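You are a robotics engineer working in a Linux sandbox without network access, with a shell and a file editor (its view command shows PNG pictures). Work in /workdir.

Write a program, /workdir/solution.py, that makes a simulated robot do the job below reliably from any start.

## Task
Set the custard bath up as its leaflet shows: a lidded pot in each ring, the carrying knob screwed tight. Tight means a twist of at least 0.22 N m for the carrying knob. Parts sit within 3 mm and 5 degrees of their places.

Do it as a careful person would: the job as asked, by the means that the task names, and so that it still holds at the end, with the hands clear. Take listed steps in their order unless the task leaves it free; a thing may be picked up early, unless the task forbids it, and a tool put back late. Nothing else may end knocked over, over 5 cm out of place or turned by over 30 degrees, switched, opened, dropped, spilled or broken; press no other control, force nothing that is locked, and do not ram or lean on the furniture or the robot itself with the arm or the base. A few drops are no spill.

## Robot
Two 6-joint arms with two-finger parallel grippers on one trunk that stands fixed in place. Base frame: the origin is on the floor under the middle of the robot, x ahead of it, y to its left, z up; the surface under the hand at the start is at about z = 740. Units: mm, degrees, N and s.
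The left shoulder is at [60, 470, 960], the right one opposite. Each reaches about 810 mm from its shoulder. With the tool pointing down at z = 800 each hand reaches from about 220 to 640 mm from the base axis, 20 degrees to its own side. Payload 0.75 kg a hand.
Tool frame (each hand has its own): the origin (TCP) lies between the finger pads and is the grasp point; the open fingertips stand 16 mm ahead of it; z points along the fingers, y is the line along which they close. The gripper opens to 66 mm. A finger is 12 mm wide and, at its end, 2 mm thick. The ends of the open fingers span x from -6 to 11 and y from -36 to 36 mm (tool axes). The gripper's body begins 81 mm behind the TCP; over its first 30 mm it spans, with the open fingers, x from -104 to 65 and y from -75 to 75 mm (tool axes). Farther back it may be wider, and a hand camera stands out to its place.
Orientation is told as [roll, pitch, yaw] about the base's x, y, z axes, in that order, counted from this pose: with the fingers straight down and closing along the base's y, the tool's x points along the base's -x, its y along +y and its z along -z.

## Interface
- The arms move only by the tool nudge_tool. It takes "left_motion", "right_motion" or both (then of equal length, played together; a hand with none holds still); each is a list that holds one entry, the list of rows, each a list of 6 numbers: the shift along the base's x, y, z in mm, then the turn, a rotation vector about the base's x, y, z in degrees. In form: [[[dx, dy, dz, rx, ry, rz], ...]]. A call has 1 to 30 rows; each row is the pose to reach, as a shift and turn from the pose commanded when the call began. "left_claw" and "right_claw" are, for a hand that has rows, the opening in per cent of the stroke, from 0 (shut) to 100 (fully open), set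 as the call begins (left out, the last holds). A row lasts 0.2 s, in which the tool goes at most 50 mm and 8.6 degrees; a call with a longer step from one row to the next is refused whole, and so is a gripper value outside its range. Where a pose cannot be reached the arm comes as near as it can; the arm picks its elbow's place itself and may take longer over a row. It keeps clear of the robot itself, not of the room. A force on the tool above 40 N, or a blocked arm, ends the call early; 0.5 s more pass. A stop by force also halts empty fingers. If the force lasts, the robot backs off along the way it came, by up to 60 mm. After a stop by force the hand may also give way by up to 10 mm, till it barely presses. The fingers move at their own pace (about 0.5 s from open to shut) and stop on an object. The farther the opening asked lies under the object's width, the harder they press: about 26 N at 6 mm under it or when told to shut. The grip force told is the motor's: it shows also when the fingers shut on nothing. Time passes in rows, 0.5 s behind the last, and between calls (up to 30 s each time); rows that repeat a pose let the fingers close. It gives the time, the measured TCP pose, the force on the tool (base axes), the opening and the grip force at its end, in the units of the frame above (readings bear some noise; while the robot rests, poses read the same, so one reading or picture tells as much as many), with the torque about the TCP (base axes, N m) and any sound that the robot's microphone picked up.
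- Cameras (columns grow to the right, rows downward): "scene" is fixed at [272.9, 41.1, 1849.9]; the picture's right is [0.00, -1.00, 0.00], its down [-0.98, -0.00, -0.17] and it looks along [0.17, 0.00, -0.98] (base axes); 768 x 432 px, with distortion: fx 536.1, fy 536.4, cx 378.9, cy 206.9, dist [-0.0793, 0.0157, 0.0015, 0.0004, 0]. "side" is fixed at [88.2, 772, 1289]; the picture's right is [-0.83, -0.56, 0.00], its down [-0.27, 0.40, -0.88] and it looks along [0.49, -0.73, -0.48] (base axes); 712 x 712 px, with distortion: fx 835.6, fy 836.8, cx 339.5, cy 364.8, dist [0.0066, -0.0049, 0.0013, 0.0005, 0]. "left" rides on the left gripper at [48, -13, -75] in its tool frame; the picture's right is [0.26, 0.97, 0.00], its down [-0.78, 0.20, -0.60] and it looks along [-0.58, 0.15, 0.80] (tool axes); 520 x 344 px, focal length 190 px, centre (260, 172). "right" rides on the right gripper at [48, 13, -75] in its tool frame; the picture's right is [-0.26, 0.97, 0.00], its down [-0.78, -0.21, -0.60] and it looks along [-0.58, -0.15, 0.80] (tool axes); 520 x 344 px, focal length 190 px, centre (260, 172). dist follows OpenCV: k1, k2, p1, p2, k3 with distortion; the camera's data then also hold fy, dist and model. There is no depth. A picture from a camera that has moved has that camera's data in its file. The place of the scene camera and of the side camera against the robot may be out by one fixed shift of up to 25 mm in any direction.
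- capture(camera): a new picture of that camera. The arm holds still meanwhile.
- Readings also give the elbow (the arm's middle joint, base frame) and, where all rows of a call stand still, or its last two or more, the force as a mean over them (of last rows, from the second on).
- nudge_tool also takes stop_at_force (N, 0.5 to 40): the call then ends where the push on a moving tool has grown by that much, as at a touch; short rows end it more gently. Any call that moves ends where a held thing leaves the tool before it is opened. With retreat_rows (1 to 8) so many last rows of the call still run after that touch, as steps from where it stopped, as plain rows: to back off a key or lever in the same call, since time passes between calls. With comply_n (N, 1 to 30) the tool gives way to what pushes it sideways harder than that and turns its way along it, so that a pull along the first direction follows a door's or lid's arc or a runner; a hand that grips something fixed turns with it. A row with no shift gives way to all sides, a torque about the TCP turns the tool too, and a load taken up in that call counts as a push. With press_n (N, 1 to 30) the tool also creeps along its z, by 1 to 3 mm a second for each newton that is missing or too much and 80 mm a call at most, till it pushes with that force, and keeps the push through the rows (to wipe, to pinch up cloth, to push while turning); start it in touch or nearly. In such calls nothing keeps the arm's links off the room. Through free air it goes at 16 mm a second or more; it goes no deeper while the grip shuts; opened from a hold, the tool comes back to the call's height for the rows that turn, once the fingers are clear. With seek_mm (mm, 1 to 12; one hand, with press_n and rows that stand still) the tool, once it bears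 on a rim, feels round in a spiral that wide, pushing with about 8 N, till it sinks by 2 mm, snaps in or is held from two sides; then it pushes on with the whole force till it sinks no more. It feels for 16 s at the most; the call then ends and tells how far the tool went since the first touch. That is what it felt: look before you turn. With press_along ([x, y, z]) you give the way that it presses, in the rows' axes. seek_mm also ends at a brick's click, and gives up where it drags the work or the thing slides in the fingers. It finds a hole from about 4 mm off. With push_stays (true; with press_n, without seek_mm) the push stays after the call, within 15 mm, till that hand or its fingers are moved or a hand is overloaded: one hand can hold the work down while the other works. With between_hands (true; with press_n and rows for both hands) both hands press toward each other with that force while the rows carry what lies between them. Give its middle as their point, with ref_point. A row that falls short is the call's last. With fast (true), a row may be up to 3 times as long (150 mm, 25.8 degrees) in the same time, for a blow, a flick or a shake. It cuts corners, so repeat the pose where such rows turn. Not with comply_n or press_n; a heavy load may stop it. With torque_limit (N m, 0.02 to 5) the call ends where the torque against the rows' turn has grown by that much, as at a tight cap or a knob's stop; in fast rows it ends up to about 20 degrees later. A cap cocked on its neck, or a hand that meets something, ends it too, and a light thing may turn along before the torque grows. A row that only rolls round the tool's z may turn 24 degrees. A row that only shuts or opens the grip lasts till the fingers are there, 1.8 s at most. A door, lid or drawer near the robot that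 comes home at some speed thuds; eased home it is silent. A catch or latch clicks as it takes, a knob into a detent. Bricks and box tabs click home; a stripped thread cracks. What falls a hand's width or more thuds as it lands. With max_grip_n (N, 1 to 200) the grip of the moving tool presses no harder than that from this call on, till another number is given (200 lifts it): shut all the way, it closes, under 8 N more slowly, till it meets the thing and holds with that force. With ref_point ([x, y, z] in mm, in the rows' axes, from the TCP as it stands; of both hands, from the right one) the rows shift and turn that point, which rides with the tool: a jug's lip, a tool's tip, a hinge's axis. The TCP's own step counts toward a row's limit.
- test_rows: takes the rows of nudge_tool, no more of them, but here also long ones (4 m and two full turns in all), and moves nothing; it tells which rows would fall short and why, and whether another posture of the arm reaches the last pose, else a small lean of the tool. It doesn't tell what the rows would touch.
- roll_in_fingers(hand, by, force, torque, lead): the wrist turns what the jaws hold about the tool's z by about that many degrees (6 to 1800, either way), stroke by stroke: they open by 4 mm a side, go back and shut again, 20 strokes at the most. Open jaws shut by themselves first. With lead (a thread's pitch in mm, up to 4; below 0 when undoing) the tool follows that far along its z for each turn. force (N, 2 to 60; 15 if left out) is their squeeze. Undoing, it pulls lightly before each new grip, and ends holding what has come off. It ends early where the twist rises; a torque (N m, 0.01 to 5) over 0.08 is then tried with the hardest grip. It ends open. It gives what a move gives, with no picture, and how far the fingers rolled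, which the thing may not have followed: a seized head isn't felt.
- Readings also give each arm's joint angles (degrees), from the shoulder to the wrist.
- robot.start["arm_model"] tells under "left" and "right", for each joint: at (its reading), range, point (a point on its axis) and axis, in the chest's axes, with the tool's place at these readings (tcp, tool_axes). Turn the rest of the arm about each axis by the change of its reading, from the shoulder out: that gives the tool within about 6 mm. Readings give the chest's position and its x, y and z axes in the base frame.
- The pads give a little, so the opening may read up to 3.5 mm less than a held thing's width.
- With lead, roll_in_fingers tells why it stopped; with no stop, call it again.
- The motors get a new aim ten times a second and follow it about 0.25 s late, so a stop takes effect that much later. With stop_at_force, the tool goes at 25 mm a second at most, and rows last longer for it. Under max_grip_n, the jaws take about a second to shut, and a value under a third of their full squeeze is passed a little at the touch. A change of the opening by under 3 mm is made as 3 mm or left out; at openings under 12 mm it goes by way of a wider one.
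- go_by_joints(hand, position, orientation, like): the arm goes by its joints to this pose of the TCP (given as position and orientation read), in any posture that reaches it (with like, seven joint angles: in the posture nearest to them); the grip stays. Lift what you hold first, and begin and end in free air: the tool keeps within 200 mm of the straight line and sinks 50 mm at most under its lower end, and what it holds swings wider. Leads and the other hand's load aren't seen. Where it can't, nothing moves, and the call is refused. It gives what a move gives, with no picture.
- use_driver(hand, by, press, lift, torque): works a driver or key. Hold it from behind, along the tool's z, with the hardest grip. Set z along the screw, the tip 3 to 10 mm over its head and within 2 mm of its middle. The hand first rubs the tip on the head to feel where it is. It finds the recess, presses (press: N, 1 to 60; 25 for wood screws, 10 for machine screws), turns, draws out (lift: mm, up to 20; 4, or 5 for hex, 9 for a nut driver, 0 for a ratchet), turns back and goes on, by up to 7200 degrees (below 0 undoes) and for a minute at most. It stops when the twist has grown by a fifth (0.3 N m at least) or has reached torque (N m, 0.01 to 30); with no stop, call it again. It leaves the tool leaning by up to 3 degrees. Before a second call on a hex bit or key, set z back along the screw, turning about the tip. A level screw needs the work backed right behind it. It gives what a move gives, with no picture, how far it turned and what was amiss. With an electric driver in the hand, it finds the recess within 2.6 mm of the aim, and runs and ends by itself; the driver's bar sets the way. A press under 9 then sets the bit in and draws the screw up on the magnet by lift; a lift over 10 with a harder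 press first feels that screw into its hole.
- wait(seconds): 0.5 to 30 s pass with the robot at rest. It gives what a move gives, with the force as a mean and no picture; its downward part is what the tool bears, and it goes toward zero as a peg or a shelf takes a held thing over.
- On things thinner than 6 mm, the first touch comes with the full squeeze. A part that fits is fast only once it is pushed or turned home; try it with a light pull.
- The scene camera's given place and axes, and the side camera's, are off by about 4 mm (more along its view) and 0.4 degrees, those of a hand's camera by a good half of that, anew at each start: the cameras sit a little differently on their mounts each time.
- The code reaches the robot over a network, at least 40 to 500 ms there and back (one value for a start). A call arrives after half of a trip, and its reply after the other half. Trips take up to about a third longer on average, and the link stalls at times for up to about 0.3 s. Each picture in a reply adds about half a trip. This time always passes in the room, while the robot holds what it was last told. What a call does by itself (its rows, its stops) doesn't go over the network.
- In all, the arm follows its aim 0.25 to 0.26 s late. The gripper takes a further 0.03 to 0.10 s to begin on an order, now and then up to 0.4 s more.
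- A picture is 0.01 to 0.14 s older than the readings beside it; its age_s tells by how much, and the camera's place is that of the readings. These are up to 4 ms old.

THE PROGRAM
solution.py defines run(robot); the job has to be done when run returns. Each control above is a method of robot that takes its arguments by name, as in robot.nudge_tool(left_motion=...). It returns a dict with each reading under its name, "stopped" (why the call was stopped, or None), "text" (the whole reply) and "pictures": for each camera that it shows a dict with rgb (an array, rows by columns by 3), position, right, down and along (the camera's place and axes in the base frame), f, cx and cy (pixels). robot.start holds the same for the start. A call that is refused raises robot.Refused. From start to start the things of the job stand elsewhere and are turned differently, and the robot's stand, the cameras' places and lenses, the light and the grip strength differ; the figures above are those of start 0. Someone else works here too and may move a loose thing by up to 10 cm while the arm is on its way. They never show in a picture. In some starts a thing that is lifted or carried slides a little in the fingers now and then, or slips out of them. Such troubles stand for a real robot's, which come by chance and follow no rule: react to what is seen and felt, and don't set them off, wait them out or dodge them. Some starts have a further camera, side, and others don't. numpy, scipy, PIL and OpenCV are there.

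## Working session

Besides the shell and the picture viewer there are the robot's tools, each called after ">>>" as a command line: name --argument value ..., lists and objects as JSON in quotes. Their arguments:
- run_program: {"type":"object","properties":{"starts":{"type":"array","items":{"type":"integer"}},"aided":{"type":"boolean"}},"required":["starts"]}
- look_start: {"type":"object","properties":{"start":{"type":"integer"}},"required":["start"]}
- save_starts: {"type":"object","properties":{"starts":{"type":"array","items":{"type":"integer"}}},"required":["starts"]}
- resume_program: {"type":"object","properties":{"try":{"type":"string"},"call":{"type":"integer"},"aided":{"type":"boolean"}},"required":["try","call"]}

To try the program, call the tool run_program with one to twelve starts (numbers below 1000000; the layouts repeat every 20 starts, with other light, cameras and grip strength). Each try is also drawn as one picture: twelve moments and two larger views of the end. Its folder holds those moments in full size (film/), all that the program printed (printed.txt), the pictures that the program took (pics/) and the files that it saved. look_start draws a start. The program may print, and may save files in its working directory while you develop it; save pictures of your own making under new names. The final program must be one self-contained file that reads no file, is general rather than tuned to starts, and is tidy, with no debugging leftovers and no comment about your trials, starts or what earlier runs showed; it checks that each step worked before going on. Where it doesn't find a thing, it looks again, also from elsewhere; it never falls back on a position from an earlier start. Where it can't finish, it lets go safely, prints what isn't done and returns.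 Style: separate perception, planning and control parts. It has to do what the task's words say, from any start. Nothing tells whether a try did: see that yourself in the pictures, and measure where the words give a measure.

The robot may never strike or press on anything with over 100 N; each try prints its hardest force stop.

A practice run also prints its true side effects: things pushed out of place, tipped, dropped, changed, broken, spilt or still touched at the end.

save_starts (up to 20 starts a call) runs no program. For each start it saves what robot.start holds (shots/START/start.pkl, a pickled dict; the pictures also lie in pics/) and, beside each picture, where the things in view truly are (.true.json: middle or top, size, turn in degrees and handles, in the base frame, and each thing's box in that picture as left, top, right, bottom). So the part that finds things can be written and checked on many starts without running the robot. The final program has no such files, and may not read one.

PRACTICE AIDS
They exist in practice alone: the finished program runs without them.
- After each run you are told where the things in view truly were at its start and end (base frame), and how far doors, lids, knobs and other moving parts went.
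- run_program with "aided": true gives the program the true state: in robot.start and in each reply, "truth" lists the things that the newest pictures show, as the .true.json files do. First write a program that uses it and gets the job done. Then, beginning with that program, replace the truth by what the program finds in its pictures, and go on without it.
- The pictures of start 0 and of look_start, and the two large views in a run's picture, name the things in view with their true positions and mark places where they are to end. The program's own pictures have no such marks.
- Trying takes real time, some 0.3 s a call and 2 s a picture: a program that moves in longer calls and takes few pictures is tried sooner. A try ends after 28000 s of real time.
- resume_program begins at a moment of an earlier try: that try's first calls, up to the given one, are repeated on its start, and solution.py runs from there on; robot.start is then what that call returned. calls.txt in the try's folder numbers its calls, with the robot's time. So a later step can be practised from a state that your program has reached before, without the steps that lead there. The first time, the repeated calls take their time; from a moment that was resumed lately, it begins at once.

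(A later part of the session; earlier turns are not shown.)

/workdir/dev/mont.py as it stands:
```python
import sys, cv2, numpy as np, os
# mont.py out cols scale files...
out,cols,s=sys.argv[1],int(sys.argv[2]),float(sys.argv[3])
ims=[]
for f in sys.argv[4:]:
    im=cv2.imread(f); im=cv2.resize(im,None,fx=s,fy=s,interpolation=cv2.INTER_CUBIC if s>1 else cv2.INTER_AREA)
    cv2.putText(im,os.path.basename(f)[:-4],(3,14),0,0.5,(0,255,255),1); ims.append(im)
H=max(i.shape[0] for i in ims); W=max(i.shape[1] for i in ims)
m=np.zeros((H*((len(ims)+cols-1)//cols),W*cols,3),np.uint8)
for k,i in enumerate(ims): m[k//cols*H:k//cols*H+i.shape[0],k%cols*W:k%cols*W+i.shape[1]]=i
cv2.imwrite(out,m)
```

View /workdir/dev/a.png

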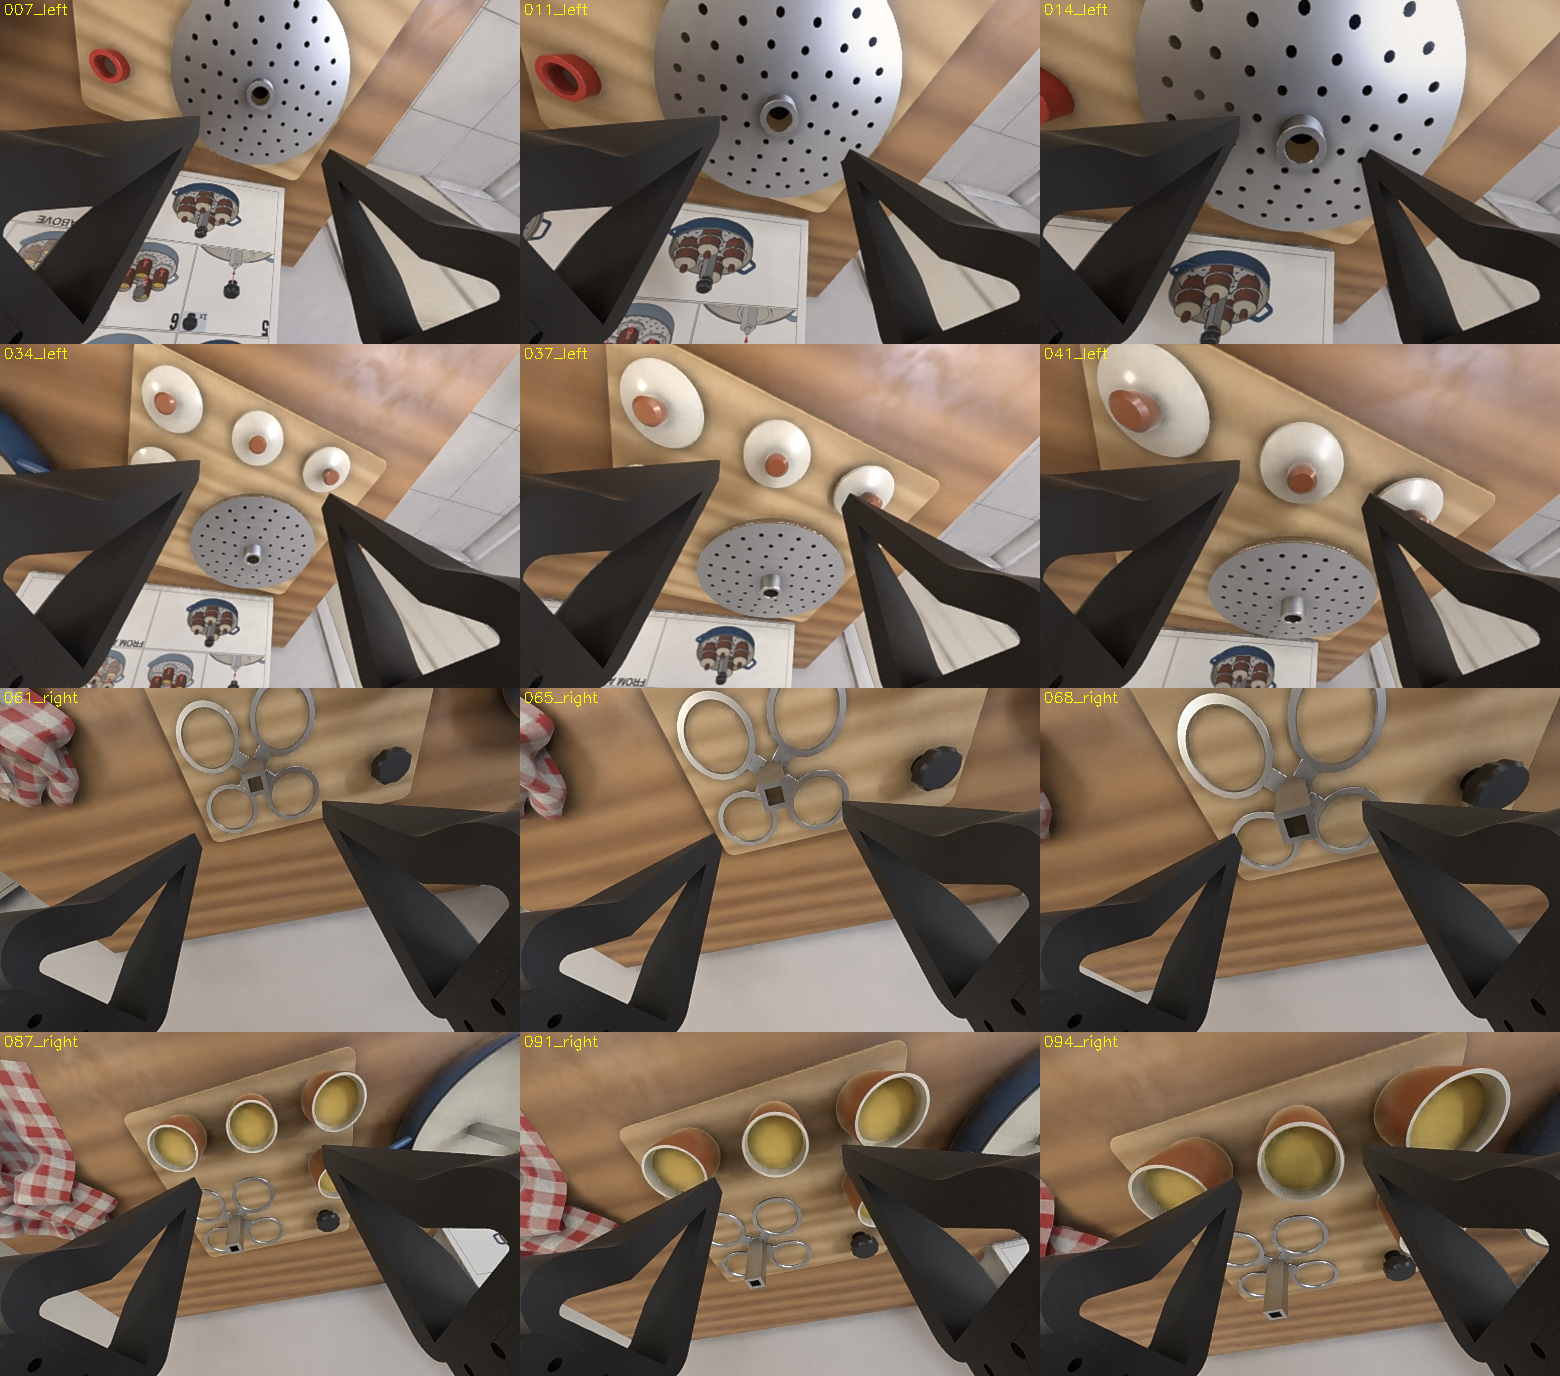

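```bash
cd /workdir/runs/003_start0/pics; python3 ../../../dev/mont.py /workdir/dev/a.png 2 1 029_side.png 055_side.png
```

```text
(no output)
```

View /workdir/dev/a.png

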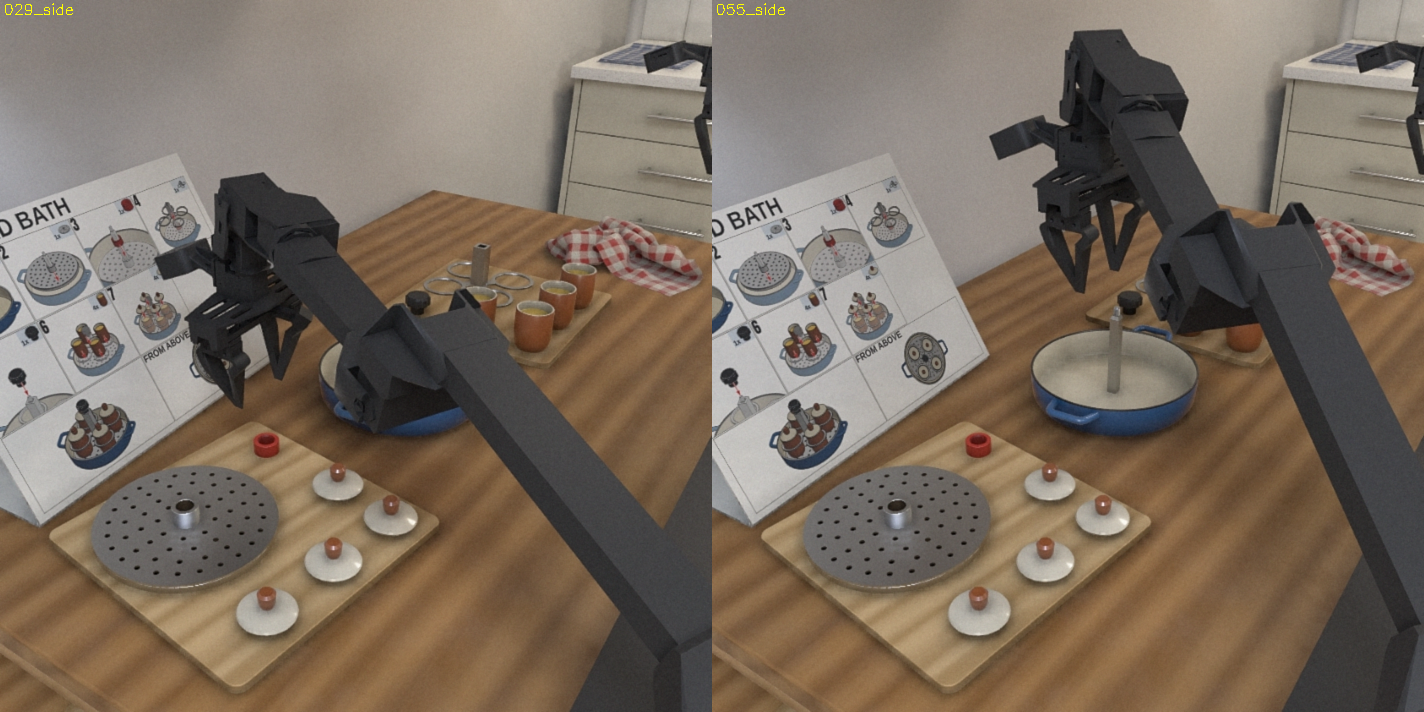

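```bash
cd /workdir; cat > dev/kin.py <<'E'
import numpy as np
from scipy.spatial.transform import Rotation as Rot
R0=np.diag([-1.,1,-1])
SH={'left':np.array([60.,470,960]),'right':np.array([60.,-470,960])}
UP=np.hypot(300,60); UPA=np.arctan2(60,300); FORE=300.; HAND=199.7
def Rz(a): c,s=np.cos(a),np.sin(a); return np.array([[c,-s,0],[s,c,0],[0,0,1]])
def Ry(a): c,s=np.cos(a),np.sin(a); return np.array([[c,0,s],[0,1,0],[-s,0,c]])
def rot(rpy): return Rot.from_euler('xyz',rpy,degrees=True).as_matrix()@R0
def fk(h,q):
    q=np.radians(q)
    A=Rz(q[0]); el=SH[h]+A@Ry(q[1]+UPA)@[0,0,UP]
    B=A@Ry(q[1]+q[2]); w=el+B@[0,0,FORE]
    R=B@Rz(q[3])@Ry(q[4])@Rz(q[5])
    return w+R@[0,0,HAND],R
def ik(h,p,R):
    w=p-R[:,2]*HAND-SH[h]; r=np.hypot(w[0],w[1]); D=np.linalg.norm(w)
    if D>UP+FORE: return None
    q0=np.arctan2(w[1],w[0])
    a=np.arctan2(r,w[2])-np.arccos((UP**2+D*D-FORE**2)/(2*UP*D))
    e=np.pi-np.arccos((UP**2+FORE**2-D*D)/(2*UP*FORE))
    q1=a-UPA; q2=e+UPA
    M=(Rz(q0)@Ry(q1+q2)).T@R
    return np.degrees([q0,q1,q2,np.arctan2(M[1,2],M[0,2]),np.arccos(M[2,2]),np.arctan2(M[2,1],-M[2,0])])
def qread(h,r):
    q=np.array(r[h+'_joint angles'])[[0,1,3,4,5,6]]
    return q*([-1,1,1,-1,1,-1] if h=='left' else 1)
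if __name__=='__main__':
    import pickle
    np.set_printoptions(precision=2,suppress=True,linewidth=170)
    s,L=pickle.load(open('runs/003_start0/log.pkl','rb'))
    for n,t,k,r in L[::7]:
        if n!='nudge_tool': continue
        h='left' if 'left_motion' in k else 'right'
        q=qread(h,r); p,R=fk(h,q)
        print(h,q,p-r[h+'_position'],Rot.from_matrix(R@rot(r[h+'_orientation']).T).as_rotvec(degrees=True),ik(h,np.array(r[h+'_position']),rot(r[h+'_orientation']))-q)
E
python3 dev/kin.py
```

```text
left [-16.  -19.4 120.2  -0.5  79.4 -15.8] [ 0.54 -0.11  0.19] [-0.02  0.03 -0.11] [-0.03 -0.12  0.14  0.02 -0.04 -0.14]
left [-15.1  45.8  61.7   0.3  72.9 -15.2] [ 0.18  0.17 -0.47] [-0.02  0.01  0.01] [-0.03 -0.07  0.04  0.02  0.03 -0.02]
left [-23.5  61.8  13.3   0.1 105.2 -23.3] [ 0.21  0.19 -0.27] [0.01 0.04 0.03] [-0.03 -0.68  1.31  0.01 -0.67 -0.  ]
left [-27.2  67.6  16.4   0.2  93.4 -27.3] [ 0.47  0.47 -0.59] [ 0.08 -0.    0.04] [-0.03 -0.52  0.94 -0.08 -0.45 -0.  ]
left [-25.3  20.  104.5  -0.1  53.9 -25.1] [ 0.38 -0.04 -0.36] [ 0.05 -0.01 -0.13] [ 0.   -0.1   0.08 -0.05  0.01 -0.1 ]
left [-25.3  12.6  91.7  -0.   77.7 -25.2] [ 0.22 -0.15 -0.09] [ 0.05  0.01 -0.09] [ 0.03 -0.07  0.09 -0.05 -0.04 -0.05]
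left [-39.6  55.8  15.1   0.2 108.9 -39.5] [ 0.55  0.11 -0.63] [0.02 0.03 0.07] [-0.04 -0.6   1.06  0.   -0.49  0.02]
right [ 8.7 46.4 43.4  0.  90.8  8.6] [ 0.13  0.08 -0.11] [ 0.01 -0.01  0.1 ] [-0.   -0.04  0.05 -0.01 -0.01  0.1 ]Traceback (most recent call last):
  File "/workdir/dev/kin.py", line 35, in <module>
    print(h,q,p-r[h+'_position'],Rot.from_matrix(R@rot(r[h+'_orientation']).T).as_rotvec(degrees=True),ik(h,np.array(r[h+'_position']),rot(r[h+'_orientation']))-q)
                                                                                                       ~~~~~~~~~~~~~~~~~~~~~~~~~~~~~~~~~~~~~~~~~~~~~~~~~~~~~~~~~^~
TypeError: unsupported operand type(s) for -: 'NoneType' and 'float'
```

```bash
cd /workdir; cat > dev/fitkin.py <<'E'
import sys; sys.path.insert(0,'dev')
import kin, pickle, numpy as np
from scipy.optimize import least_squares
np.set_printoptions(precision=3,suppress=True,linewidth=170)
D=[]
for f in sys.argv[1:]:
    s,L=pickle.load(open(f,'rb'))
    for n,t,k,r in L:
        if n!='nudge_tool': continue
        h='left' if 'left_motion' in k else 'right'
        D.append((h,kin.qread(h,r),np.array(r[h+'_position'])))
def res(x):
    kin.UP=np.hypot(x[0],x[1]); kin.UPA=np.arctan2(x[1],x[0]); kin.FORE=x[2]; kin.HAND=x[3]
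    return np.concatenate([kin.fk(h,q)[0]+[0,0,x[4]]-p for h,q,p in D])
o=least_squares(res,[300,60,300,200,0]); print(o.x,o.fun.std())
print(res([300,59.55,300,199.74,0]).std())
E
python3 dev/fitkin.py runs/003_start0/log.pkl
```

```text
[300.138  59.512 300.022 196.528  -3.31 ] 0.26045517765147563
0.2669235412778827
```

```bash
cd /workdir; sed -i 's/UP=np.hypot(300,60); UPA=np.arctan2(60,300); FORE=300.; HAND=199.7/UP=np.hypot(300,59.55); UPA=np.arctan2(59.55,300); FORE=300.; HAND=199.74/' dev/kin.py
sed '/^if __name__/,$d' dev/kin.py > dev/base.py; cat >> dev/base.py <<'E'
import pickle
LOG=[]
def tool(az,tilt=0,top=False):
    R=Rz(np.radians(az))@Ry(-np.radians(tilt))@R0
    return R@Rz(np.pi) if top else R
class Bot:
    def __init__(s,robot):
        s.r=robot; s.last=robot.start
        s.cmd={h:s.pose(h) for h in SH}
    def pose(s,h): return np.array(s.last[h+'_position'],float), rot(s.last[h+'_orientation'])
    def call(s,name,tag='',**k):
        r=getattr(s.r,name)(**k)
        if 'left_position' in r: s.last=r
        LOG.append(dict(name=name,tag=tag,args=k,reply=r,cmd=dict(s.cmd),state=s.last))
        x=[l for l in r['text'].split('\n') if not l.startswith(('left_','right_','chest','clock','taken','stops so')) and 'joints allow' not in l]
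        if x: print('   !',len(LOG),tag,x)
        return r
    def rows(s,h,poses,tag='',**k):
        p0,Q=s.cmd[h]
        rows=[[float(v) for v in np.r_[p-p0,Rot.from_matrix(R@Q.T).as_rotvec(degrees=True)]] for p,R in poses]
        s.cmd[h]=poses[-1]
        r=s.call('nudge_tool',tag,**{h+'_motion':[rows]},**k)
        if r['stopped']: s.cmd[h]=s.pose(h)
        return r
    def line(s,h,p,R=None,step=30,tag='',**k):
        p0,Q=s.cmd[h]; p=np.array(p,float); R=Q if R is None else R
        rv=Rot.from_matrix(R@Q.T).as_rotvec()
        n=int(max(1,np.ceil(np.linalg.norm(p-p0)/step),np.ceil(np.degrees(np.linalg.norm(rv))/7)))
        P=[(p0+(p-p0)*t,Rot.from_rotvec(rv*t).as_matrix()@Q) for t in np.arange(1,n+1)/n]
        for i in range(0,n,30): r=s.rows(h,P[i:i+30],tag,**k)
        return r
    def joint(s,h,q,tag='',step=3):
        q0=ik(h,*s.cmd[h]); n=int(max(1,np.ceil((np.abs(q-q0)*[1,1,1,.6,.6,.6]).max()/step)))
        P=[fk(h,q0+(q-q0)*t) for t in np.arange(1,n+1)/n]
        for i in range(0,n,20): r=s.rows(h,P[i:i+20],tag)
        return r
    def snap(s,c,tag=''):
        return s.call('capture',tag,camera=c)
    def show(s,h,t=''):
        r=s.last; print(t,h,'cmd',np.round(s.cmd[h][0],1),'at',r[h+'_position'],r[h+'_orientation'],'F',r[h+'_wrist_force'],r[h+'_ft_torque'],'w',r[h+'_gripper_width'],r[h+'_grasp_force'])
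    def save(s):
        pickle.dump((s.r.start,LOG),open('log.pkl','wb'))
E
cat dev/base.py > solution.py; cat >> solution.py <<'E'
def run(robot):
    b=Bot(robot)
    try:
        b.line('left',(300,400,1000),tool(0)); 
        h='right'
        b.line(h,(330,-30,930),tool(30))
        q0=ik(h,*b.cmd[h])
        for j,a in enumerate((.3,.25,.25,.4,.5,1.)):
            q=q0.copy()
            for d in [1]*8+[-1]*16+[1]*8:
                q[j]+=d*a; b.joint(h,q.copy(),f'stair{j}')
        rng=np.random.default_rng(0)
        for i in range(25):
            b.line(h,np.array([380,-200,960])+rng.uniform(-1,1,3)*[80,120,50],tool(rng.uniform(0,70),rng.uniform(0,30)),tag='rand'); 
            if i%3==0: b.snap(h)
        pan=np.array([546,-28,0.])
        for az,tilt,back,z in ((42,35,40,930),(42,45,30,880),(42,50,0,875),(20,50,20,880),(65,50,20,880)):
            u=np.array([np.cos(np.radians(az)),np.sin(np.radians(az)),0])
            b.line(h,pan-u*back+[0,0,940],tool(az,tilt))
            b.line(h,pan-u*back+[0,0,z],tool(az,tilt)); b.show(h); b.snap(h)
            if back==0: b.snap('side')
            b.line(h,pan-u*back+[0,0,940],tool(az,tilt))
        b.line(h,(380,-250,980),tool(30,10))
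        b.joint(h,ik(h,np.array([400,-250,980.]),tool(55,30,True))); print(b.last[h+'_joint angles'])
        for az,tilt,back,z in ((55,35,40,930),(55,38,0,890)):
            u=np.array([np.cos(np.radians(az)),np.sin(np.radians(az)),0])
            b.line(h,pan-u*back+[0,0,z],tool(az,tilt,True)); b.show(h); b.snap(h)
        b.snap('side')
        b.line(h,pan+[-30,-30,950])
        b.line(h,(640,-235,930),tool(35,35,True)); b.snap(h)
        b.line(h,(640,-235,850)); b.snap(h)
        b.line(h,(640,-235,900))
        b.line(h,(610,-385,900),tool(22,30,True)); b.snap(h)
        b.line(h,(610,-385,850)); b.snap(h); b.snap('side')
        b.line(h,(500,-385,980))
    finally:
        b.save()
E
```

```text
(no output)
```

>>> run_program --starts '[0]' --aided true

```text
start 0: the program ran to its end; ended at 320 s after 269 calls; force stops 0; side effects: none; picture: runs/004_start0/film.png
truly, at the start (base frame, mm): water bath pan middle [546.0, -28.0, 802.0], turned -86.0 degrees; perforated steel trivet middle [584.0, 329.0, 764.0], turned -98.0 degrees; spacer sleeve middle [601.0, 181.0, 757.0], turned -98.0 degrees; four-ring pot holder middle [610.0, -385.0, 783.0], turned -90.0 degrees; custard pot middle [540.0, -230.0, 779.0], turned -90.0 degrees; pot lid middle [494.0, 195.0, 765.0], turned -98.0 degrees; custard pot middle [455.0, -230.0, 779.0], turned -90.0 degrees; pot lid middle [420.0, 210.0, 765.0], turned -98.0 degrees; custard pot middle [455.0, -315.0, 779.0], turned -90.0 degrees; pot lid middle [431.0, 294.0, 765.0], turned -98.0 degrees; custard pot middle [455.0, -400.0, 779.0], turned -90.0 degrees; pot lid middle [443.0, 378.0, 765.0], turned -98.0 degrees; carrying knob middle [640.0, -235.0, 764.0], turned -90.0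 degrees; pot board middle [555.0, -330.0, 745.0], turned -90.0 degrees; trivet board middle [536.0, 295.0, 745.0], turned -98.0 degrees
truly, at the end (base frame, mm): water bath pan middle [546.0, -28.0, 802.0], turned -86.0 degrees; perforated steel trivet middle [584.0, 329.0, 764.0], turned -98.0 degrees; spacer sleeve middle [601.0, 181.0, 757.0], turned -98.0 degrees; four-ring pot holder middle [610.0, -385.0, 783.0], turned -90.0 degrees; custard pot middle [540.0, -230.0, 779.0], turned -90.0 degrees; pot lid middle [494.0, 195.0, 765.0], turned -98.0 degrees; custard pot middle [455.0, -230.0, 779.0], turned -90.0 degrees; pot lid middle [420.0, 210.0, 765.0], turned -98.0 degrees; custard pot middle [455.0, -315.0, 779.0], turned -90.0 degrees; pot lid middle [431.0, 294.0, 765.0], turned -98.0 degrees; custard pot middle [455.0, -400.0, 779.0], turned -90.0 degrees; pot lid middle [443.0, 378.0, 765.0], turned -98.0 degrees; carrying knob middle [640.0, -235.0, 764.0], turned -90.0 degrees; pot board middle [555.0, -330.0, 745.0], turned -90.0 degrees; checked napkin middle [475.0, -644.0, 758.0], its own corners [[512.0, -611.0, 741.0], [571.0, -702.0, 741.0], [487.0, -741.0, 741.0], [345.0, -535.0, 741.0]], 28% lying open; trivet board middle [536.0, 295.0, 745.0], turned -98.0 degrees
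 right cmd [516.3 -54.8 930. ] at [517.2, -57.6, 932.3] [0.7, -35.1, 41.7] F [1.7, 1.5, 5.0] [-0.26, 0.2, 0.01] w 66.0 0.0
 right cmd [523.7 -48.1 880. ] at [523.9, -48.9, 882.8] [0.8, -45.2, 41.8] F [1.8, 2.4, 5.1] [-0.23, 0.14, 0.05] w 66.0 0.1
 right cmd [546. -28. 875.] at [544.2, -29.5, 875.2] [0.8, -49.9, 41.8] F [1.9, 2.3, 5.2] [-0.25, 0.16, 0.06] w 66.0 0.0
 right cmd [527.2 -34.8 880. ] at [526.2, -35.4, 883.0] [0.7, -50.1, 20.0] F [1.1, 2.5, 4.6] [-0.16, 0.08, -0.23] w 66.0 0.1
 right cmd [537.5 -46.1 880. ] at [536.2, -46.4, 881.9] [0.9, -50.2, 65.4] F [2.7, 1.1, 4.4] [-0.06, 0.16, 0.22] w 66.0 0.1
[26.8, -3.4, 0.0, 114.7, 18.1, 45.3, 141.2]
 right cmd [523.1 -60.8 930. ] at [519.2, -65.5, 925.8] [0.5, 32.8, -125.2] F [-13.3, -11.0, -2.4] [0.19, -0.17, -0.06] w 66.0 0.0
 right cmd [546. -28. 890.] at [542.1, -33.6, 884.1] [0.2, 35.3, -125.5] F [-14.7, -10.3, 1.6] [-0.27, 0.21, 0.07] w 66.0 0.1
```

```bash
cd /workdir; python3 -c "import matplotlib; print(matplotlib.__version__)"; cat > dev/stair.py <<'E'
import sys; sys.path.insert(0,'dev')
from kin import *
import pickle
np.set_printoptions(precision=2,suppress=True,linewidth=200)
s,L=pickle.load(open('runs/004_start0/log.pkl','rb'))
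h='right'
def jac(h,q):
    p,R=fk(h,q); J=np.zeros((6,6))
    for j in range(6):
        d=q.copy(); d[j]+=1e-3; p2,R2=fk(h,d)
        J[:,j]=np.r_[(p2-p)/1000,Rot.from_matrix(R2@R.T).as_rotvec()]/np.radians(1e-3)
    return J
E=[];T=[]
for j in range(6):
    X=[e for e in L if e['tag']==f'stair{j}']
    c=np.array([ik(h,*e['cmd'][h]) for e in X]); q=np.array([ik(h,np.array(e['reply'][h+'_position']),rot(e['reply'][h+'_orientation'])) for e in X])
    print(j,'c-q',(c-q)[:,j]); print('   others drift',q[-1]-q[0])
for e in L:
    if e['name']!='nudge_tool' or 'right_motion' not in e['args']: continue
    r=e['reply']; c=ik(h,*e['cmd'][h]); q=ik(h,np.array(r[h+'_position']),rot(r[h+'_orientation']))
    t=jac(h,q).T@np.r_[r[h+'_wrist_force'],r[h+'_ft_torque']]
    E.append(c-q);T.append(t)
    if e['tag']=='rand': print(q-qp,c-q,t)
    qp=q
E=np.array(E);T=np.array(T)
for j in range(6):
    a=np.polyfit(E[:,j],T[:,j],1); print(j,'kp',-a[0]*57.3,'zero',-a[1]/a[0],(T[:,j]-np.polyval(a,E[:,j])).std())
E
python3 dev/stair.py; cd runs/004_start0/pics;  python3 ../../../dev/mont.py /workdir/dev/a.png 3 1 $(ls *_right.png | tail -11)
```

```text
0 c-q [ 0.13  0.21  0.16  0.22  0.25  0.23  0.3   0.3  -0.   -0.13 -0.1  -0.21 -0.04 -0.15 -0.08 -0.17 -0.18 -0.06 -0.06 -0.11 -0.04 -0.07 -0.05 -0.11  0.2   0.29  0.19  0.28  0.4   0.18  0.33  0.29]
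   others drift [-0.47  0.36  0.02  0.05 -0.29 -0.37]
1 c-q [ 0.24  0.55  0.74  0.77  0.99  0.84  0.98  0.81  0.44  0.22 -0.06 -0.37 -0.58 -0.83 -1.12 -1.2  -1.35 -1.47 -1.33 -1.39 -1.29 -1.47 -1.61 -1.23 -0.91 -0.68 -0.4  -0.09  0.14  0.4   0.64  0.85]
   others drift [ 0.17 -0.86  0.23  0.02 -0.17  0.07]
2 c-q [-0.8  -0.58 -0.49 -0.63 -0.48 -0.63 -0.62 -1.02 -1.24 -1.43 -1.4  -1.71 -1.4  -1.47 -1.28 -1.02 -1.31 -1.22 -1.55 -1.4  -0.95 -1.2  -1.43 -1.28 -1.09 -0.82 -0.56 -0.8  -0.53 -0.68 -0.44 -0.56]
   others drift [ 0.03  0.32 -0.49 -0.1  -0.    0.14]
3 c-q [ 0.14  0.18 -0.07 -0.03 -0.    0.18 -0.1   0.01 -0.21 -0.33 -0.5  -0.54 -0.58 -0.43 -0.47 -0.51 -0.54 -0.58 -0.53 -0.52 -0.56 -0.6  -0.54 -0.49  0.05 -0.18  0.17 -0.11  0.29  0.01 -0.18  0.13]
   others drift [ 0.    0.06  0.49 -0.39 -0.   -0.24]
4 c-q [ 0.78  0.83  1.04  0.82  0.61  0.59  0.59  0.73  0.34 -0.05  0.09 -0.1   0.5   0.35  0.25  0.04  0.02  0.41  0.45  0.34  0.29  0.09  0.05  0.05  0.73  0.82  1.09  1.15  1.15  0.78  1.11  1.11]
   others drift [ 0.02  0.08  0.03 -0.16 -0.82 -0.05]
5 c-q [ 0.4   0.42  0.37  0.49  0.37  0.69  0.1   0.36 -0.36 -0.12 -0.35 -0.36 -0.15 -0.35 -0.35 -0.24 -0.06 -0.32 -0.09 -0.24 -0.17 -0.22 -0.2  -0.21  0.18  0.5   0.45  0.64  0.14  0.32  0.52  0.32]
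   others drift [-0.01  0.07 -0.31  0.1   0.42 -0.92]
[-18.89 -30.05  53.63 -22.82 -40.43  24.97] [-0.09 -0.27 -0.36 -0.46  0.22  0.42] [ 0.83  0.25 -3.84 -0.16 -2.17  0.05]
[ -2.32   3.97 -18.88  24.06   3.99 -55.16] [ 0.13  0.52 -1.18 -0.96  0.39  1.02] [ 0.49  0.99  4.29  0.02  2.23 -0.05]
[-10.53 -11.04   9.61 -11.66   9.61  30.28] [-0.14 -0.66  0.23 -0.6   0.38  0.66] [ 0.04  0.26 -3.49 -0.12 -2.58  0.06]
[ 29.88  13.87 -13.71   1.81   9.15  10.1 ] [-0.16  0.93 -1.55  0.25  0.75 -0.03] [-0.22  1.06  4.06  0.09  2.16 -0.05]
[-23.27 -30.4   32.32  13.95  -9.37 -53.17] [ 0.74 -0.13  0.51 -1.12 -0.68  1.43] [ 0.1  -0.38 -3.45  0.15 -2.25 -0.04]
[ 19.24  32.5  -42.47  -6.57   8.73  19.65] [ 0.43  0.31 -0.8  -0.85  0.05  0.7 ] [-0.09  1.82  4.89  0.11  2.66  0.04]
[-20.56  -3.66  21.84   8.62 -12.74 -27.65] [ 0.62 -0.86  0.32 -1.25 -0.77  1.35] [-0.    0.18 -3.87  0.12 -2.32 -0.04]
[ 7.78 -7.42 -5.5  -1.56 18.37 -4.43] [ 0.63 -0.95 -0.5  -1.18 -0.14  0.79] [-0.26  2.84  2.06 -0.13 -0.17  0.04]
[-4.19  0.06  3.42 -8.04 -7.38 39.6 ] [ 0.12  0.87 -0.29 -0.79 -0.06  0.77] [ 0.03 -1.94 -2.36  0.08 -0.48  0.04]
[ -2.21  -0.01   2.32 -12.16 -12.24  21.78] [-0.03  0.71 -0.06 -0.91 -0.22  1.16] [-0.09 -1.94 -2.04 -0.11 -0.37  0.08]
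[ -1.37   3.77 -11.98   9.29  21.16  -5.27] [-0.17  0.73 -1.1  -0.09  0.45  0.13] [-0.19  1.06  4.16  0.02  2.27  0.  ]
[12.35 -2.96  5.13  4.27  5.51 -0.62] [ 0.47 -0.7   0.38 -0.18  0.23  0.56] [-0.28  0.05 -3.44 -0.34 -2.65 -0.06]
[-12.49  -1.39  16.11   3.12 -21.6  -38.24] [ 0.46 -0.11  0.2  -0.91 -0.79  0.76] [ 0.14 -0.03 -3.41  0.02 -1.96 -0.06]
[ -2.24   4.38 -22.86  -2.22  23.62  13.6 ] [ 0.22  0.31 -0.78 -0.55  0.33  0.68] [ 0.14  1.6   4.44  0.02  2.08 -0.03]
[ 15.4   14.92 -10.19   6.8  -14.2  -27.81] [ 0.46  0.34 -1.07 -1.01 -0.64  0.66] [ 0.45  1.    4.29 -0.16  2.99 -0.01]
[ -3.74 -14.09   9.65   0.16   5.34  -2.98] [ 0.23 -1.13  0.62 -1.05 -0.31  0.54] [-0.58 -0.37 -4.18  0.12 -3.03  0.08]
[-6.88  4.73  0.99 -1.31 -5.46  3.97] [ 0.48  0.53 -0.18 -1.16 -0.62  1.26] [ 0.08 -1.44 -0.97  0.14  0.16  0.02]
[ 12.94   0.62  -6.11 -21.01   0.57  66.93] [ 0.26  0.57 -1.   -0.26  0.31  0.59] [-1.07  1.12  4.19  0.16  2.43  0.  ]
[ -6.44  11.81   2.87  31.51 -24.31 -73.57] [ 0.28  0.25 -0.8  -1.38 -0.62  1.01] [ 0.56  0.38  3.81 -0.25  2.52 -0.06]
[-23.98 -18.96   8.51   4.28  22.44 -22.67] [ 0.65 -1.37 -0.17 -1.02 -1.12  0.53] [ 0.01  2.69  1.76 -0.26 -0.21  0.04]
[ 12.91  -3.63   3.28 -14.63   8.47  16.04] [ 0.88 -0.84  0.56 -1.36 -0.5   1.12] [-0.14 -0.11 -3.85  0.2  -2.83  0.  ]
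[ 15.04  -1.01   0.8  -22.23  -9.8   84.3 ] [ 0.29  0.53 -0.76 -0.62  0.47  0.67] [-1.06  1.13  4.37  0.21  2.22  0.03]
[-13.84  -7.43  12.94   2.13  -8.3  -11.16] [-0.24 -0.43  0.36 -0.13 -0.52 -0.08] [ 0.4   0.2  -3.68 -0.29 -2.15 -0.04]
[ 17.75  34.95 -38.28  15.16  20.17 -46.96] [ 0.32  0.68 -1.56 -0.81  0.64  0.38] [ 0.03  1.12  4.73 -0.14  3.01 -0.01]
[ -8.2  -25.72  20.4   -0.47  -0.36  11.13] [ 0.2  -0.91  0.59 -0.9  -0.03  0.62] [-0.15  0.06 -3.85  0.03 -2.93  0.01]
0 kp 7.921858328160728 zero 0.08909357825380818 0.3409123460258291
1 kp 74.06639033882978 zero 0.13923984514453544 1.2040844226383058
2 kp 133.9477659871547 zero -0.6338528011966863 2.1512331575353545
3 kp -0.9839874216663198 zero 0.3316332086864485 0.13900532064757817
4 kp -2.571626461371225 zero -3.890957161482923 1.5543771290408097
5 kp 0.18376995068631663 zero -0.07544437955956304 0.03510980628267898Traceback (most recent call last):
  File "<string>", line 1, in <module>
    import matplotlib; print(matplotlib.__version__)
    ^^^^^^^^^^^^^^^^^
ModuleNotFoundError: No module named 'matplotlib'
```

View /workdir/dev/a.png

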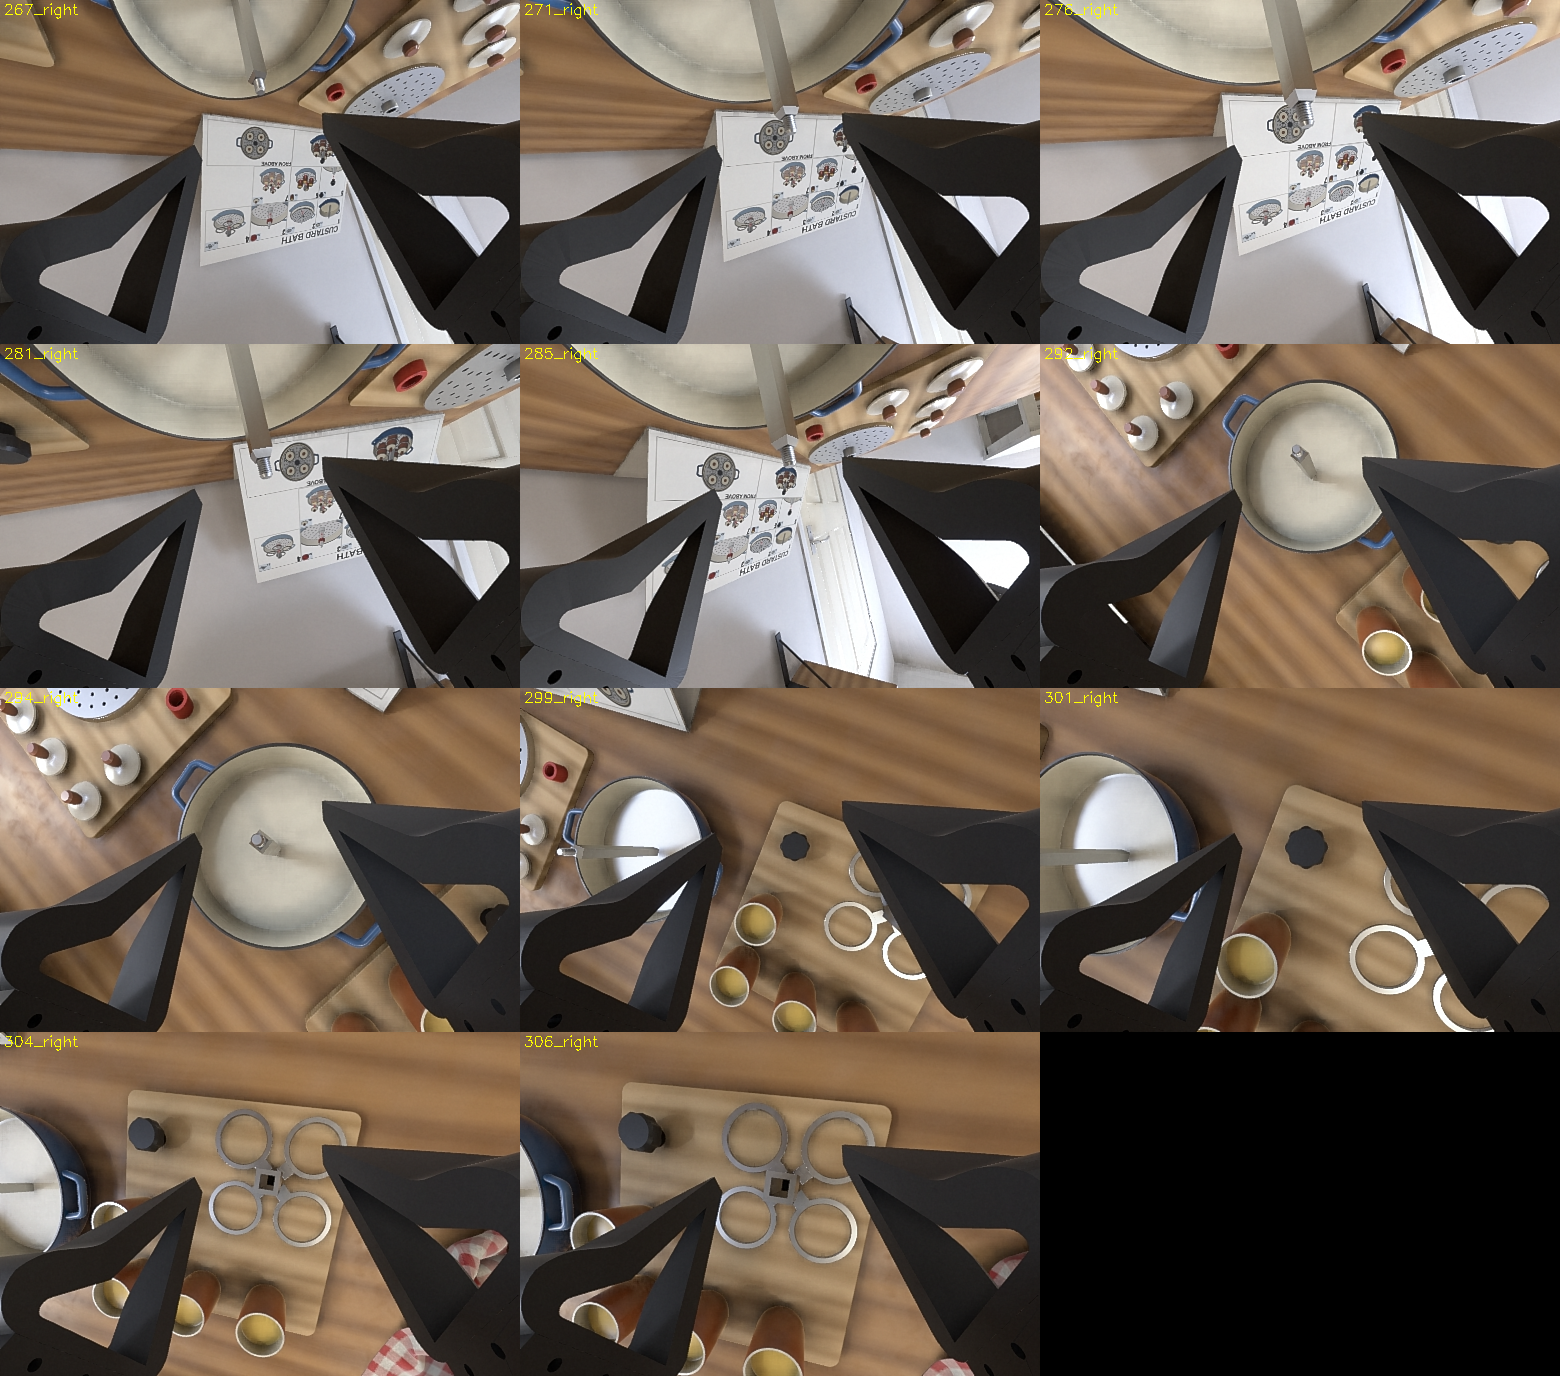

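```bash
cd /workdir; cat >> dev/kin.py <<'E'
def jac(h,q):
    p,R=fk(h,q); J=np.zeros((6,6))
    for j in range(6):
        d=q.copy(); d[j]+=1e-3; p2,R2=fk(h,d)
        J[:,j]=np.r_[(p2-p)/1000,Rot.from_matrix(R2@R.T).as_rotvec()]/np.radians(1e-3)
    return J
E
cat > dev/stair.py <<'E'
import sys; sys.path.insert(0,'dev')
from kin import *
import pickle
from scipy.optimize import least_squares
np.set_printoptions(precision=2,suppress=True,linewidth=200)
s,L=pickle.load(open('runs/004_start0/log.pkl','rb'))
h='right'
E0=rot(s[h+'_orientation']).T@R0
X=[e for e in L if e['name']=='nudge_tool' and 'right_motion' in e['args']]
Q=np.array([ik(h,np.array(e['reply'][h+'_position']),rot(e['reply'][h+'_orientation'])) for e in X])
W=np.array([np.r_[e['reply'][h+'_wrist_force'],e['reply'][h+'_ft_torque']] for e in X])
JI=np.array([np.linalg.inv(jac(h,q).T) for q in Q])
def err(d): return np.array([ik(h,e['cmd'][h][0]+d,e['cmd'][h][1]@E0) for e in X])-Q
def res(x):
    E=err(x[:3]); return (np.einsum('nij,nj->ni',JI,-np.radians(E-x[9:15])*x[3:9])-W)[:,:3].ravel()
o=least_squares(res,np.r_[0,0,0,43,265,227,78,37,10,np.zeros(6)]); print(o.x,o.fun.std())
E=err(o.x[:3]); P=np.einsum('nij,nj->ni',JI,-np.radians(E-o.x[9:15])*o.x[3:9])
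for i,e in enumerate(X):
    if not e['tag'].startswith('stair') and i>0: print(np.sign(Q[i]-Q[i-1]).astype(int),E[i],W[i],P[i])
E
python3 dev/stair.py | head -42
```

```text
[   1.91    1.53    7.76   17.07  107.    117.4    55.58 -163.39    0.02   -2.39   -0.36   -1.48    0.25    0.67 2559.39] 3.533655833204435
[-1 -1  1 -1 -1  1] [-0.14 -1.05 -0.84 -0.18  0.47  0.05] [ 9.9   9.1  -1.7  -0.18  0.17 -0.13] [ 6.61  4.64 -2.83 -0.22  0.54 -0.83]
[-1  1 -1  1  1 -1] [-0.18  0.23 -2.1   0.09  0.92  0.23] [-10.6   -6.9   -3.2    0.11  -0.29   0.01] [-6.59 -4.57  0.67  0.26 -0.59 -0.85]
[-1 -1  1 -1  1  1] [-0.23 -1.09 -0.63 -0.17  0.73  0.35] [11.4   4.8  -0.4   0.23 -0.22  0.02] [ 9.67  4.87  3.25 -0.75  2.22 -0.96]
[ 1  1 -1  1  1  1] [-0.31  0.42 -2.26  0.41  1.01 -0.2 ] [-6.6  -9.9  -3.1   0.19 -0.21  0.07] [-6.35 -8.45  0.54  0.7  -1.09 -0.63]
[-1 -1  1  1 -1 -1] [ 0.19 -0.46 -0.61 -0.07  0.27  0.6 ] [ 7.9   6.2   0.9   0.12 -0.28  0.  ] [ 5.42  3.57  0.43 -0.05  0.2  -0.67]
[ 1  1 -1 -1  1  1] [ 0.1   0.12 -1.87 -0.1   0.54  0.22] [ -8.2  -10.8   -5.5    0.26  -0.08  -0.01] [-4.22 -5.99 -2.83  1.73 -0.94 -0.57]
[-1 -1  1  1 -1 -1] [ 0.25 -1.29 -0.59 -0.19  0.17  0.63] [11.4   7.7  -1.1  -0.18  0.22  0.06] [ 9.34  5.92 -3.68 -0.22  0.6  -0.6 ]
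[ 1 -1 -1 -1  1 -1] [ 0.16 -1.01 -1.85 -0.23  0.95  0.31] [ 0.9   0.1  -7.8   0.22 -0.12 -0.05] [ 1.6   0.56  0.03 -0.39  1.2  -0.5 ]
[-1  1  1 -1 -1  1] [-0.1   0.41 -1.16 -0.22  0.44  0.43] [ 2.2   1.7   5.7  -0.1   0.3  -0.03] [-1.91 -1.63  0.68  0.94 -0.73 -0.58]
[-1 -1  1 -1 -1  1] [-0.13  0.21 -0.78 -0.46  0.03  0.75] [ 1.4   0.8   5.2  -0.09  0.27 -0.11] [ 1.69 -0.93 -1.72  1.8  -0.99  0.03]
[-1  1 -1  1  1 -1] [-0.23  0.36 -2.03  0.15  0.84  0.09] [-10.1   -6.3   -4.1    0.04  -0.22   0.  ] [-7.46 -4.4  -0.68  0.61 -1.16 -0.59]
[ 1 -1  1  1  1 -1] [ 0.32 -1.14 -0.58  0.02  0.72  0.56] [ 9.1   7.5  -0.1   0.12 -0.31  0.06] [ 8.96  8.23  3.95 -1.69  1.95 -0.69]
[-1 -1  1  1 -1 -1] [ 0.09 -0.71 -0.64  0.01  0.07  0.1 ] [ 9.3   6.3  -0.5  -0.19  0.17  0.06] [ 6.04  3.82 -3.61  0.09 -0.38 -0.71]
[-1  1 -1 -1  1  1] [-0.01  0.07 -1.93  0.02  0.98  0.54] [-10.2   -5.5   -6.     0.13  -0.26   0.03] [-4.8  -2.86  0.93  0.22 -0.11 -0.67]
[ 1  1 -1  1 -1 -1] [ 0.07  0.22 -2.27 -0.04  0.32  0.19] [-9.7  -9.3  -1.1  -0.31  0.15  0.02] [-9.79 -9.65 -5.18  2.82 -2.55 -1.08]
[-1 -1  1  1  1 -1] [-0.22 -1.12 -0.79 -0.1   0.77  0.12] [10.5   8.7   1.6   0.25 -0.17 -0.1 ] [ 8.42  7.21  4.08 -1.63  2.12 -0.33]
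[-1  1  1 -1 -1  1] [ 0.12  0.34 -1.34 -0.22  0.33  0.79] [-0.1   0.1   3.9  -0.13  0.28  0.02] [-3.27 -2.32 -0.96  1.23 -1.25 -0.79]
[ 1  1 -1 -1  1  1] [ 0.19  0.24 -1.85 -0.15  0.51  0.39] [ -7.7  -10.1   -3.9    0.22  -0.06   0.08] [-4.91 -6.34 -3.1   1.86 -1.32 -0.07]
[-1  1  1  1 -1 -1] [-0.07 -0.05 -1.67 -0.15  0.28  0.16] [-9.8  -8.5   1.1  -0.24  0.2   0.11] [-4.47 -3.08 -2.22  1.32 -1.58 -1.21]
[-1 -1  1  1  1 -1] [ 0.32 -1.23 -1.66 -0.13  0.31  0.42] [ 1.    0.8  -6.8   0.1  -0.24 -0.12] [ 2.71  1.23 -4.63  0.48 -0.34 -0.79]
[ 1 -1  1 -1  1  1] [ 0.44 -0.86 -0.87 -0.4   0.76  0.68] [10.8   6.6   0.4   0.2  -0.24 -0.03] [ 7.39  3.44  3.35 -0.48  2.   -0.42]
[ 1 -1  1 -1 -1  1] [ 0.24  0.13 -1.6  -0.55  0.74  0.48] [-7.4  -9.3  -4.7   0.28 -0.14  0.07] [-2.2  -3.14  0.4   0.99  0.16 -0.33]
[-1 -1  1  1 -1 -1] [-0.31 -0.96 -0.45  0.24 -0.16 -0.42] [11.    6.5   1.   -0.24  0.21 -0.05] [ 9.43  4.19 -4.93  0.46 -0.81 -0.54]
[ 1  1 -1  1  1 -1] [-0.02  0.36 -2.53 -0.06  1.35  0.04] [-10.7  -12.3   -1.3    0.12  -0.25   0.  ] [-7.99 -9.35  2.9   0.47 -0.2  -0.68]
[-1 -1  1 -1 -1  1] [-0.13 -1.15 -0.55 -0.23  0.64  0.29] [10.3   8.4   0.6   0.25 -0.16  0.  ] [ 9.43  7.92  3.89 -1.31  2.11 -0.6 ]
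[ 1  1 -1  1 -1 -1] [ 0.33  0.24 -2.27 -0.11  0.33  0.23] [-11.3  -11.1   -0.5   -0.27   0.16   0.01] [-12.12 -11.1   -4.29   2.93  -2.97  -0.73]
[ 1  1 -1  1 -1 -1] [ 0.27  0.15 -1.11 -0.14  0.36  0.29] [ 1.7   1.5   5.   -0.26  0.2   0.01] [-0.63 -0.82 -0.11  0.87 -0.64 -0.68]
[-1  1 -1  1  1 -1] [ 0.28 -0.44 -1.97 -0.31  0.7   0.44] [-7.9  -8.1  -3.4   0.16 -0.3  -0.02] [-3.65 -4.   -1.53  1.03 -0.37 -0.48]
[ 1 -1  1  1 -1 -1] [ 0.11 -1.85 -0.69 -0.34 -0.06  0.67] [14.4  13.6  -3.3  -0.2   0.08  0.02] [ 9.99  8.58 -7.02  1.08 -0.53 -0.52]
[ 1  1  1  1 -1 -1] [ 0.1  -0.07 -0.68 -0.5   0.25  0.61] [ 1.8   2.4   5.1  -0.23  0.14  0.05] [ 3.91  2.31 -0.79  1.05  0.02 -0.17]
[-1 -1 -1 -1  1  1] [ 0.1  -1.57 -2.33 -0.75  1.29  0.98] [ 0.4  -0.5  -7.6   0.24 -0.15  0.  ] [ 2.51 -0.3  -0.68 -0.21  2.36  0.45]
[ 1  1 -1 -1 -1  1] [ 0.04  0.34 -2.49 -0.04  0.35  0.07] [-10.9  -10.9    0.8   -0.14   0.26  -0.03] [-14.81 -12.    -3.14   2.36  -3.06  -1.42]
[ 1  1  1  1 -1 -1] [-0.01  0.01 -1.2  -0.31  0.39  0.38] [ 1.9   2.3   5.2  -0.25  0.16  0.06] [-0.89 -0.25 -0.23  0.66 -0.64 -0.98]
[ 1 -1 -1 -1  1  1] [-0.07 -1.72 -2.22 -0.45  0.94  0.66] [ 1.4  -0.1  -8.    0.23 -0.19 -0.01] [ 1.55  0.39 -3.25  0.2   0.85 -0.2 ]
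[ 1 -1  1 -1  1  1] [-0.02 -1.18 -2.25  0.27  0.98 -0.52] [-1.6  -3.1  -4.8   0.27 -0.01  0.13] [-4.51 -3.05 -4.71  0.5  -1.95 -1.24]
[-1  1  1 -1 -1  1] [ 0.01  0.14 -0.95  0.    0.38 -0.1 ] [ 1.1   2.5   4.6  -0.16  0.08 -0.23] [ 1.   -1.04 -0.78  1.36 -0.63  0.2 ]
[ 1 -1 -1  1  1 -1] [-0.01 -1.9  -1.6   0.29  0.67 -0.29] [-0.7  -0.2  -7.2   0.16 -0.13  0.19] [ 3.29  4.33 -6.69  0.24 -1.44 -1.3 ]
[-1 -1 -1  1  1 -1] [ 0.05 -0.01 -1.98 -0.53  0.54  1.28] [-14.3   -7.6    0.6   -0.04  -0.22  -0.11] [-7.18 -5.29 -0.98  1.44 -0.83 -1.24]
[-1  1  1  1 -1 -1] [ 0.1  -0.14 -0.72 -0.67 -0.34  1.46] [ 2.7   1.1   4.4  -0.06  0.16  0.22] [ 0.69  4.61 -2.26  0.44 -1.64 -2.64]
[ 1 -1 -1 -1  1  1] [ 0.1  -1.99 -1.71 -1.14  0.29  1.67] [-0.1   1.2  -7.3   0.09 -0.15 -0.22] [ 3.    2.05 -8.06  2.54 -0.52 -0.45]
[ 1 -1  1 -1  1  1] [-0.3  -0.8  -0.67 -0.31  0.49  0.33] [10.9   7.4   0.5   0.23 -0.16  0.  ] [ 7.13  4.96  1.54 -0.39  1.26 -0.61]
```

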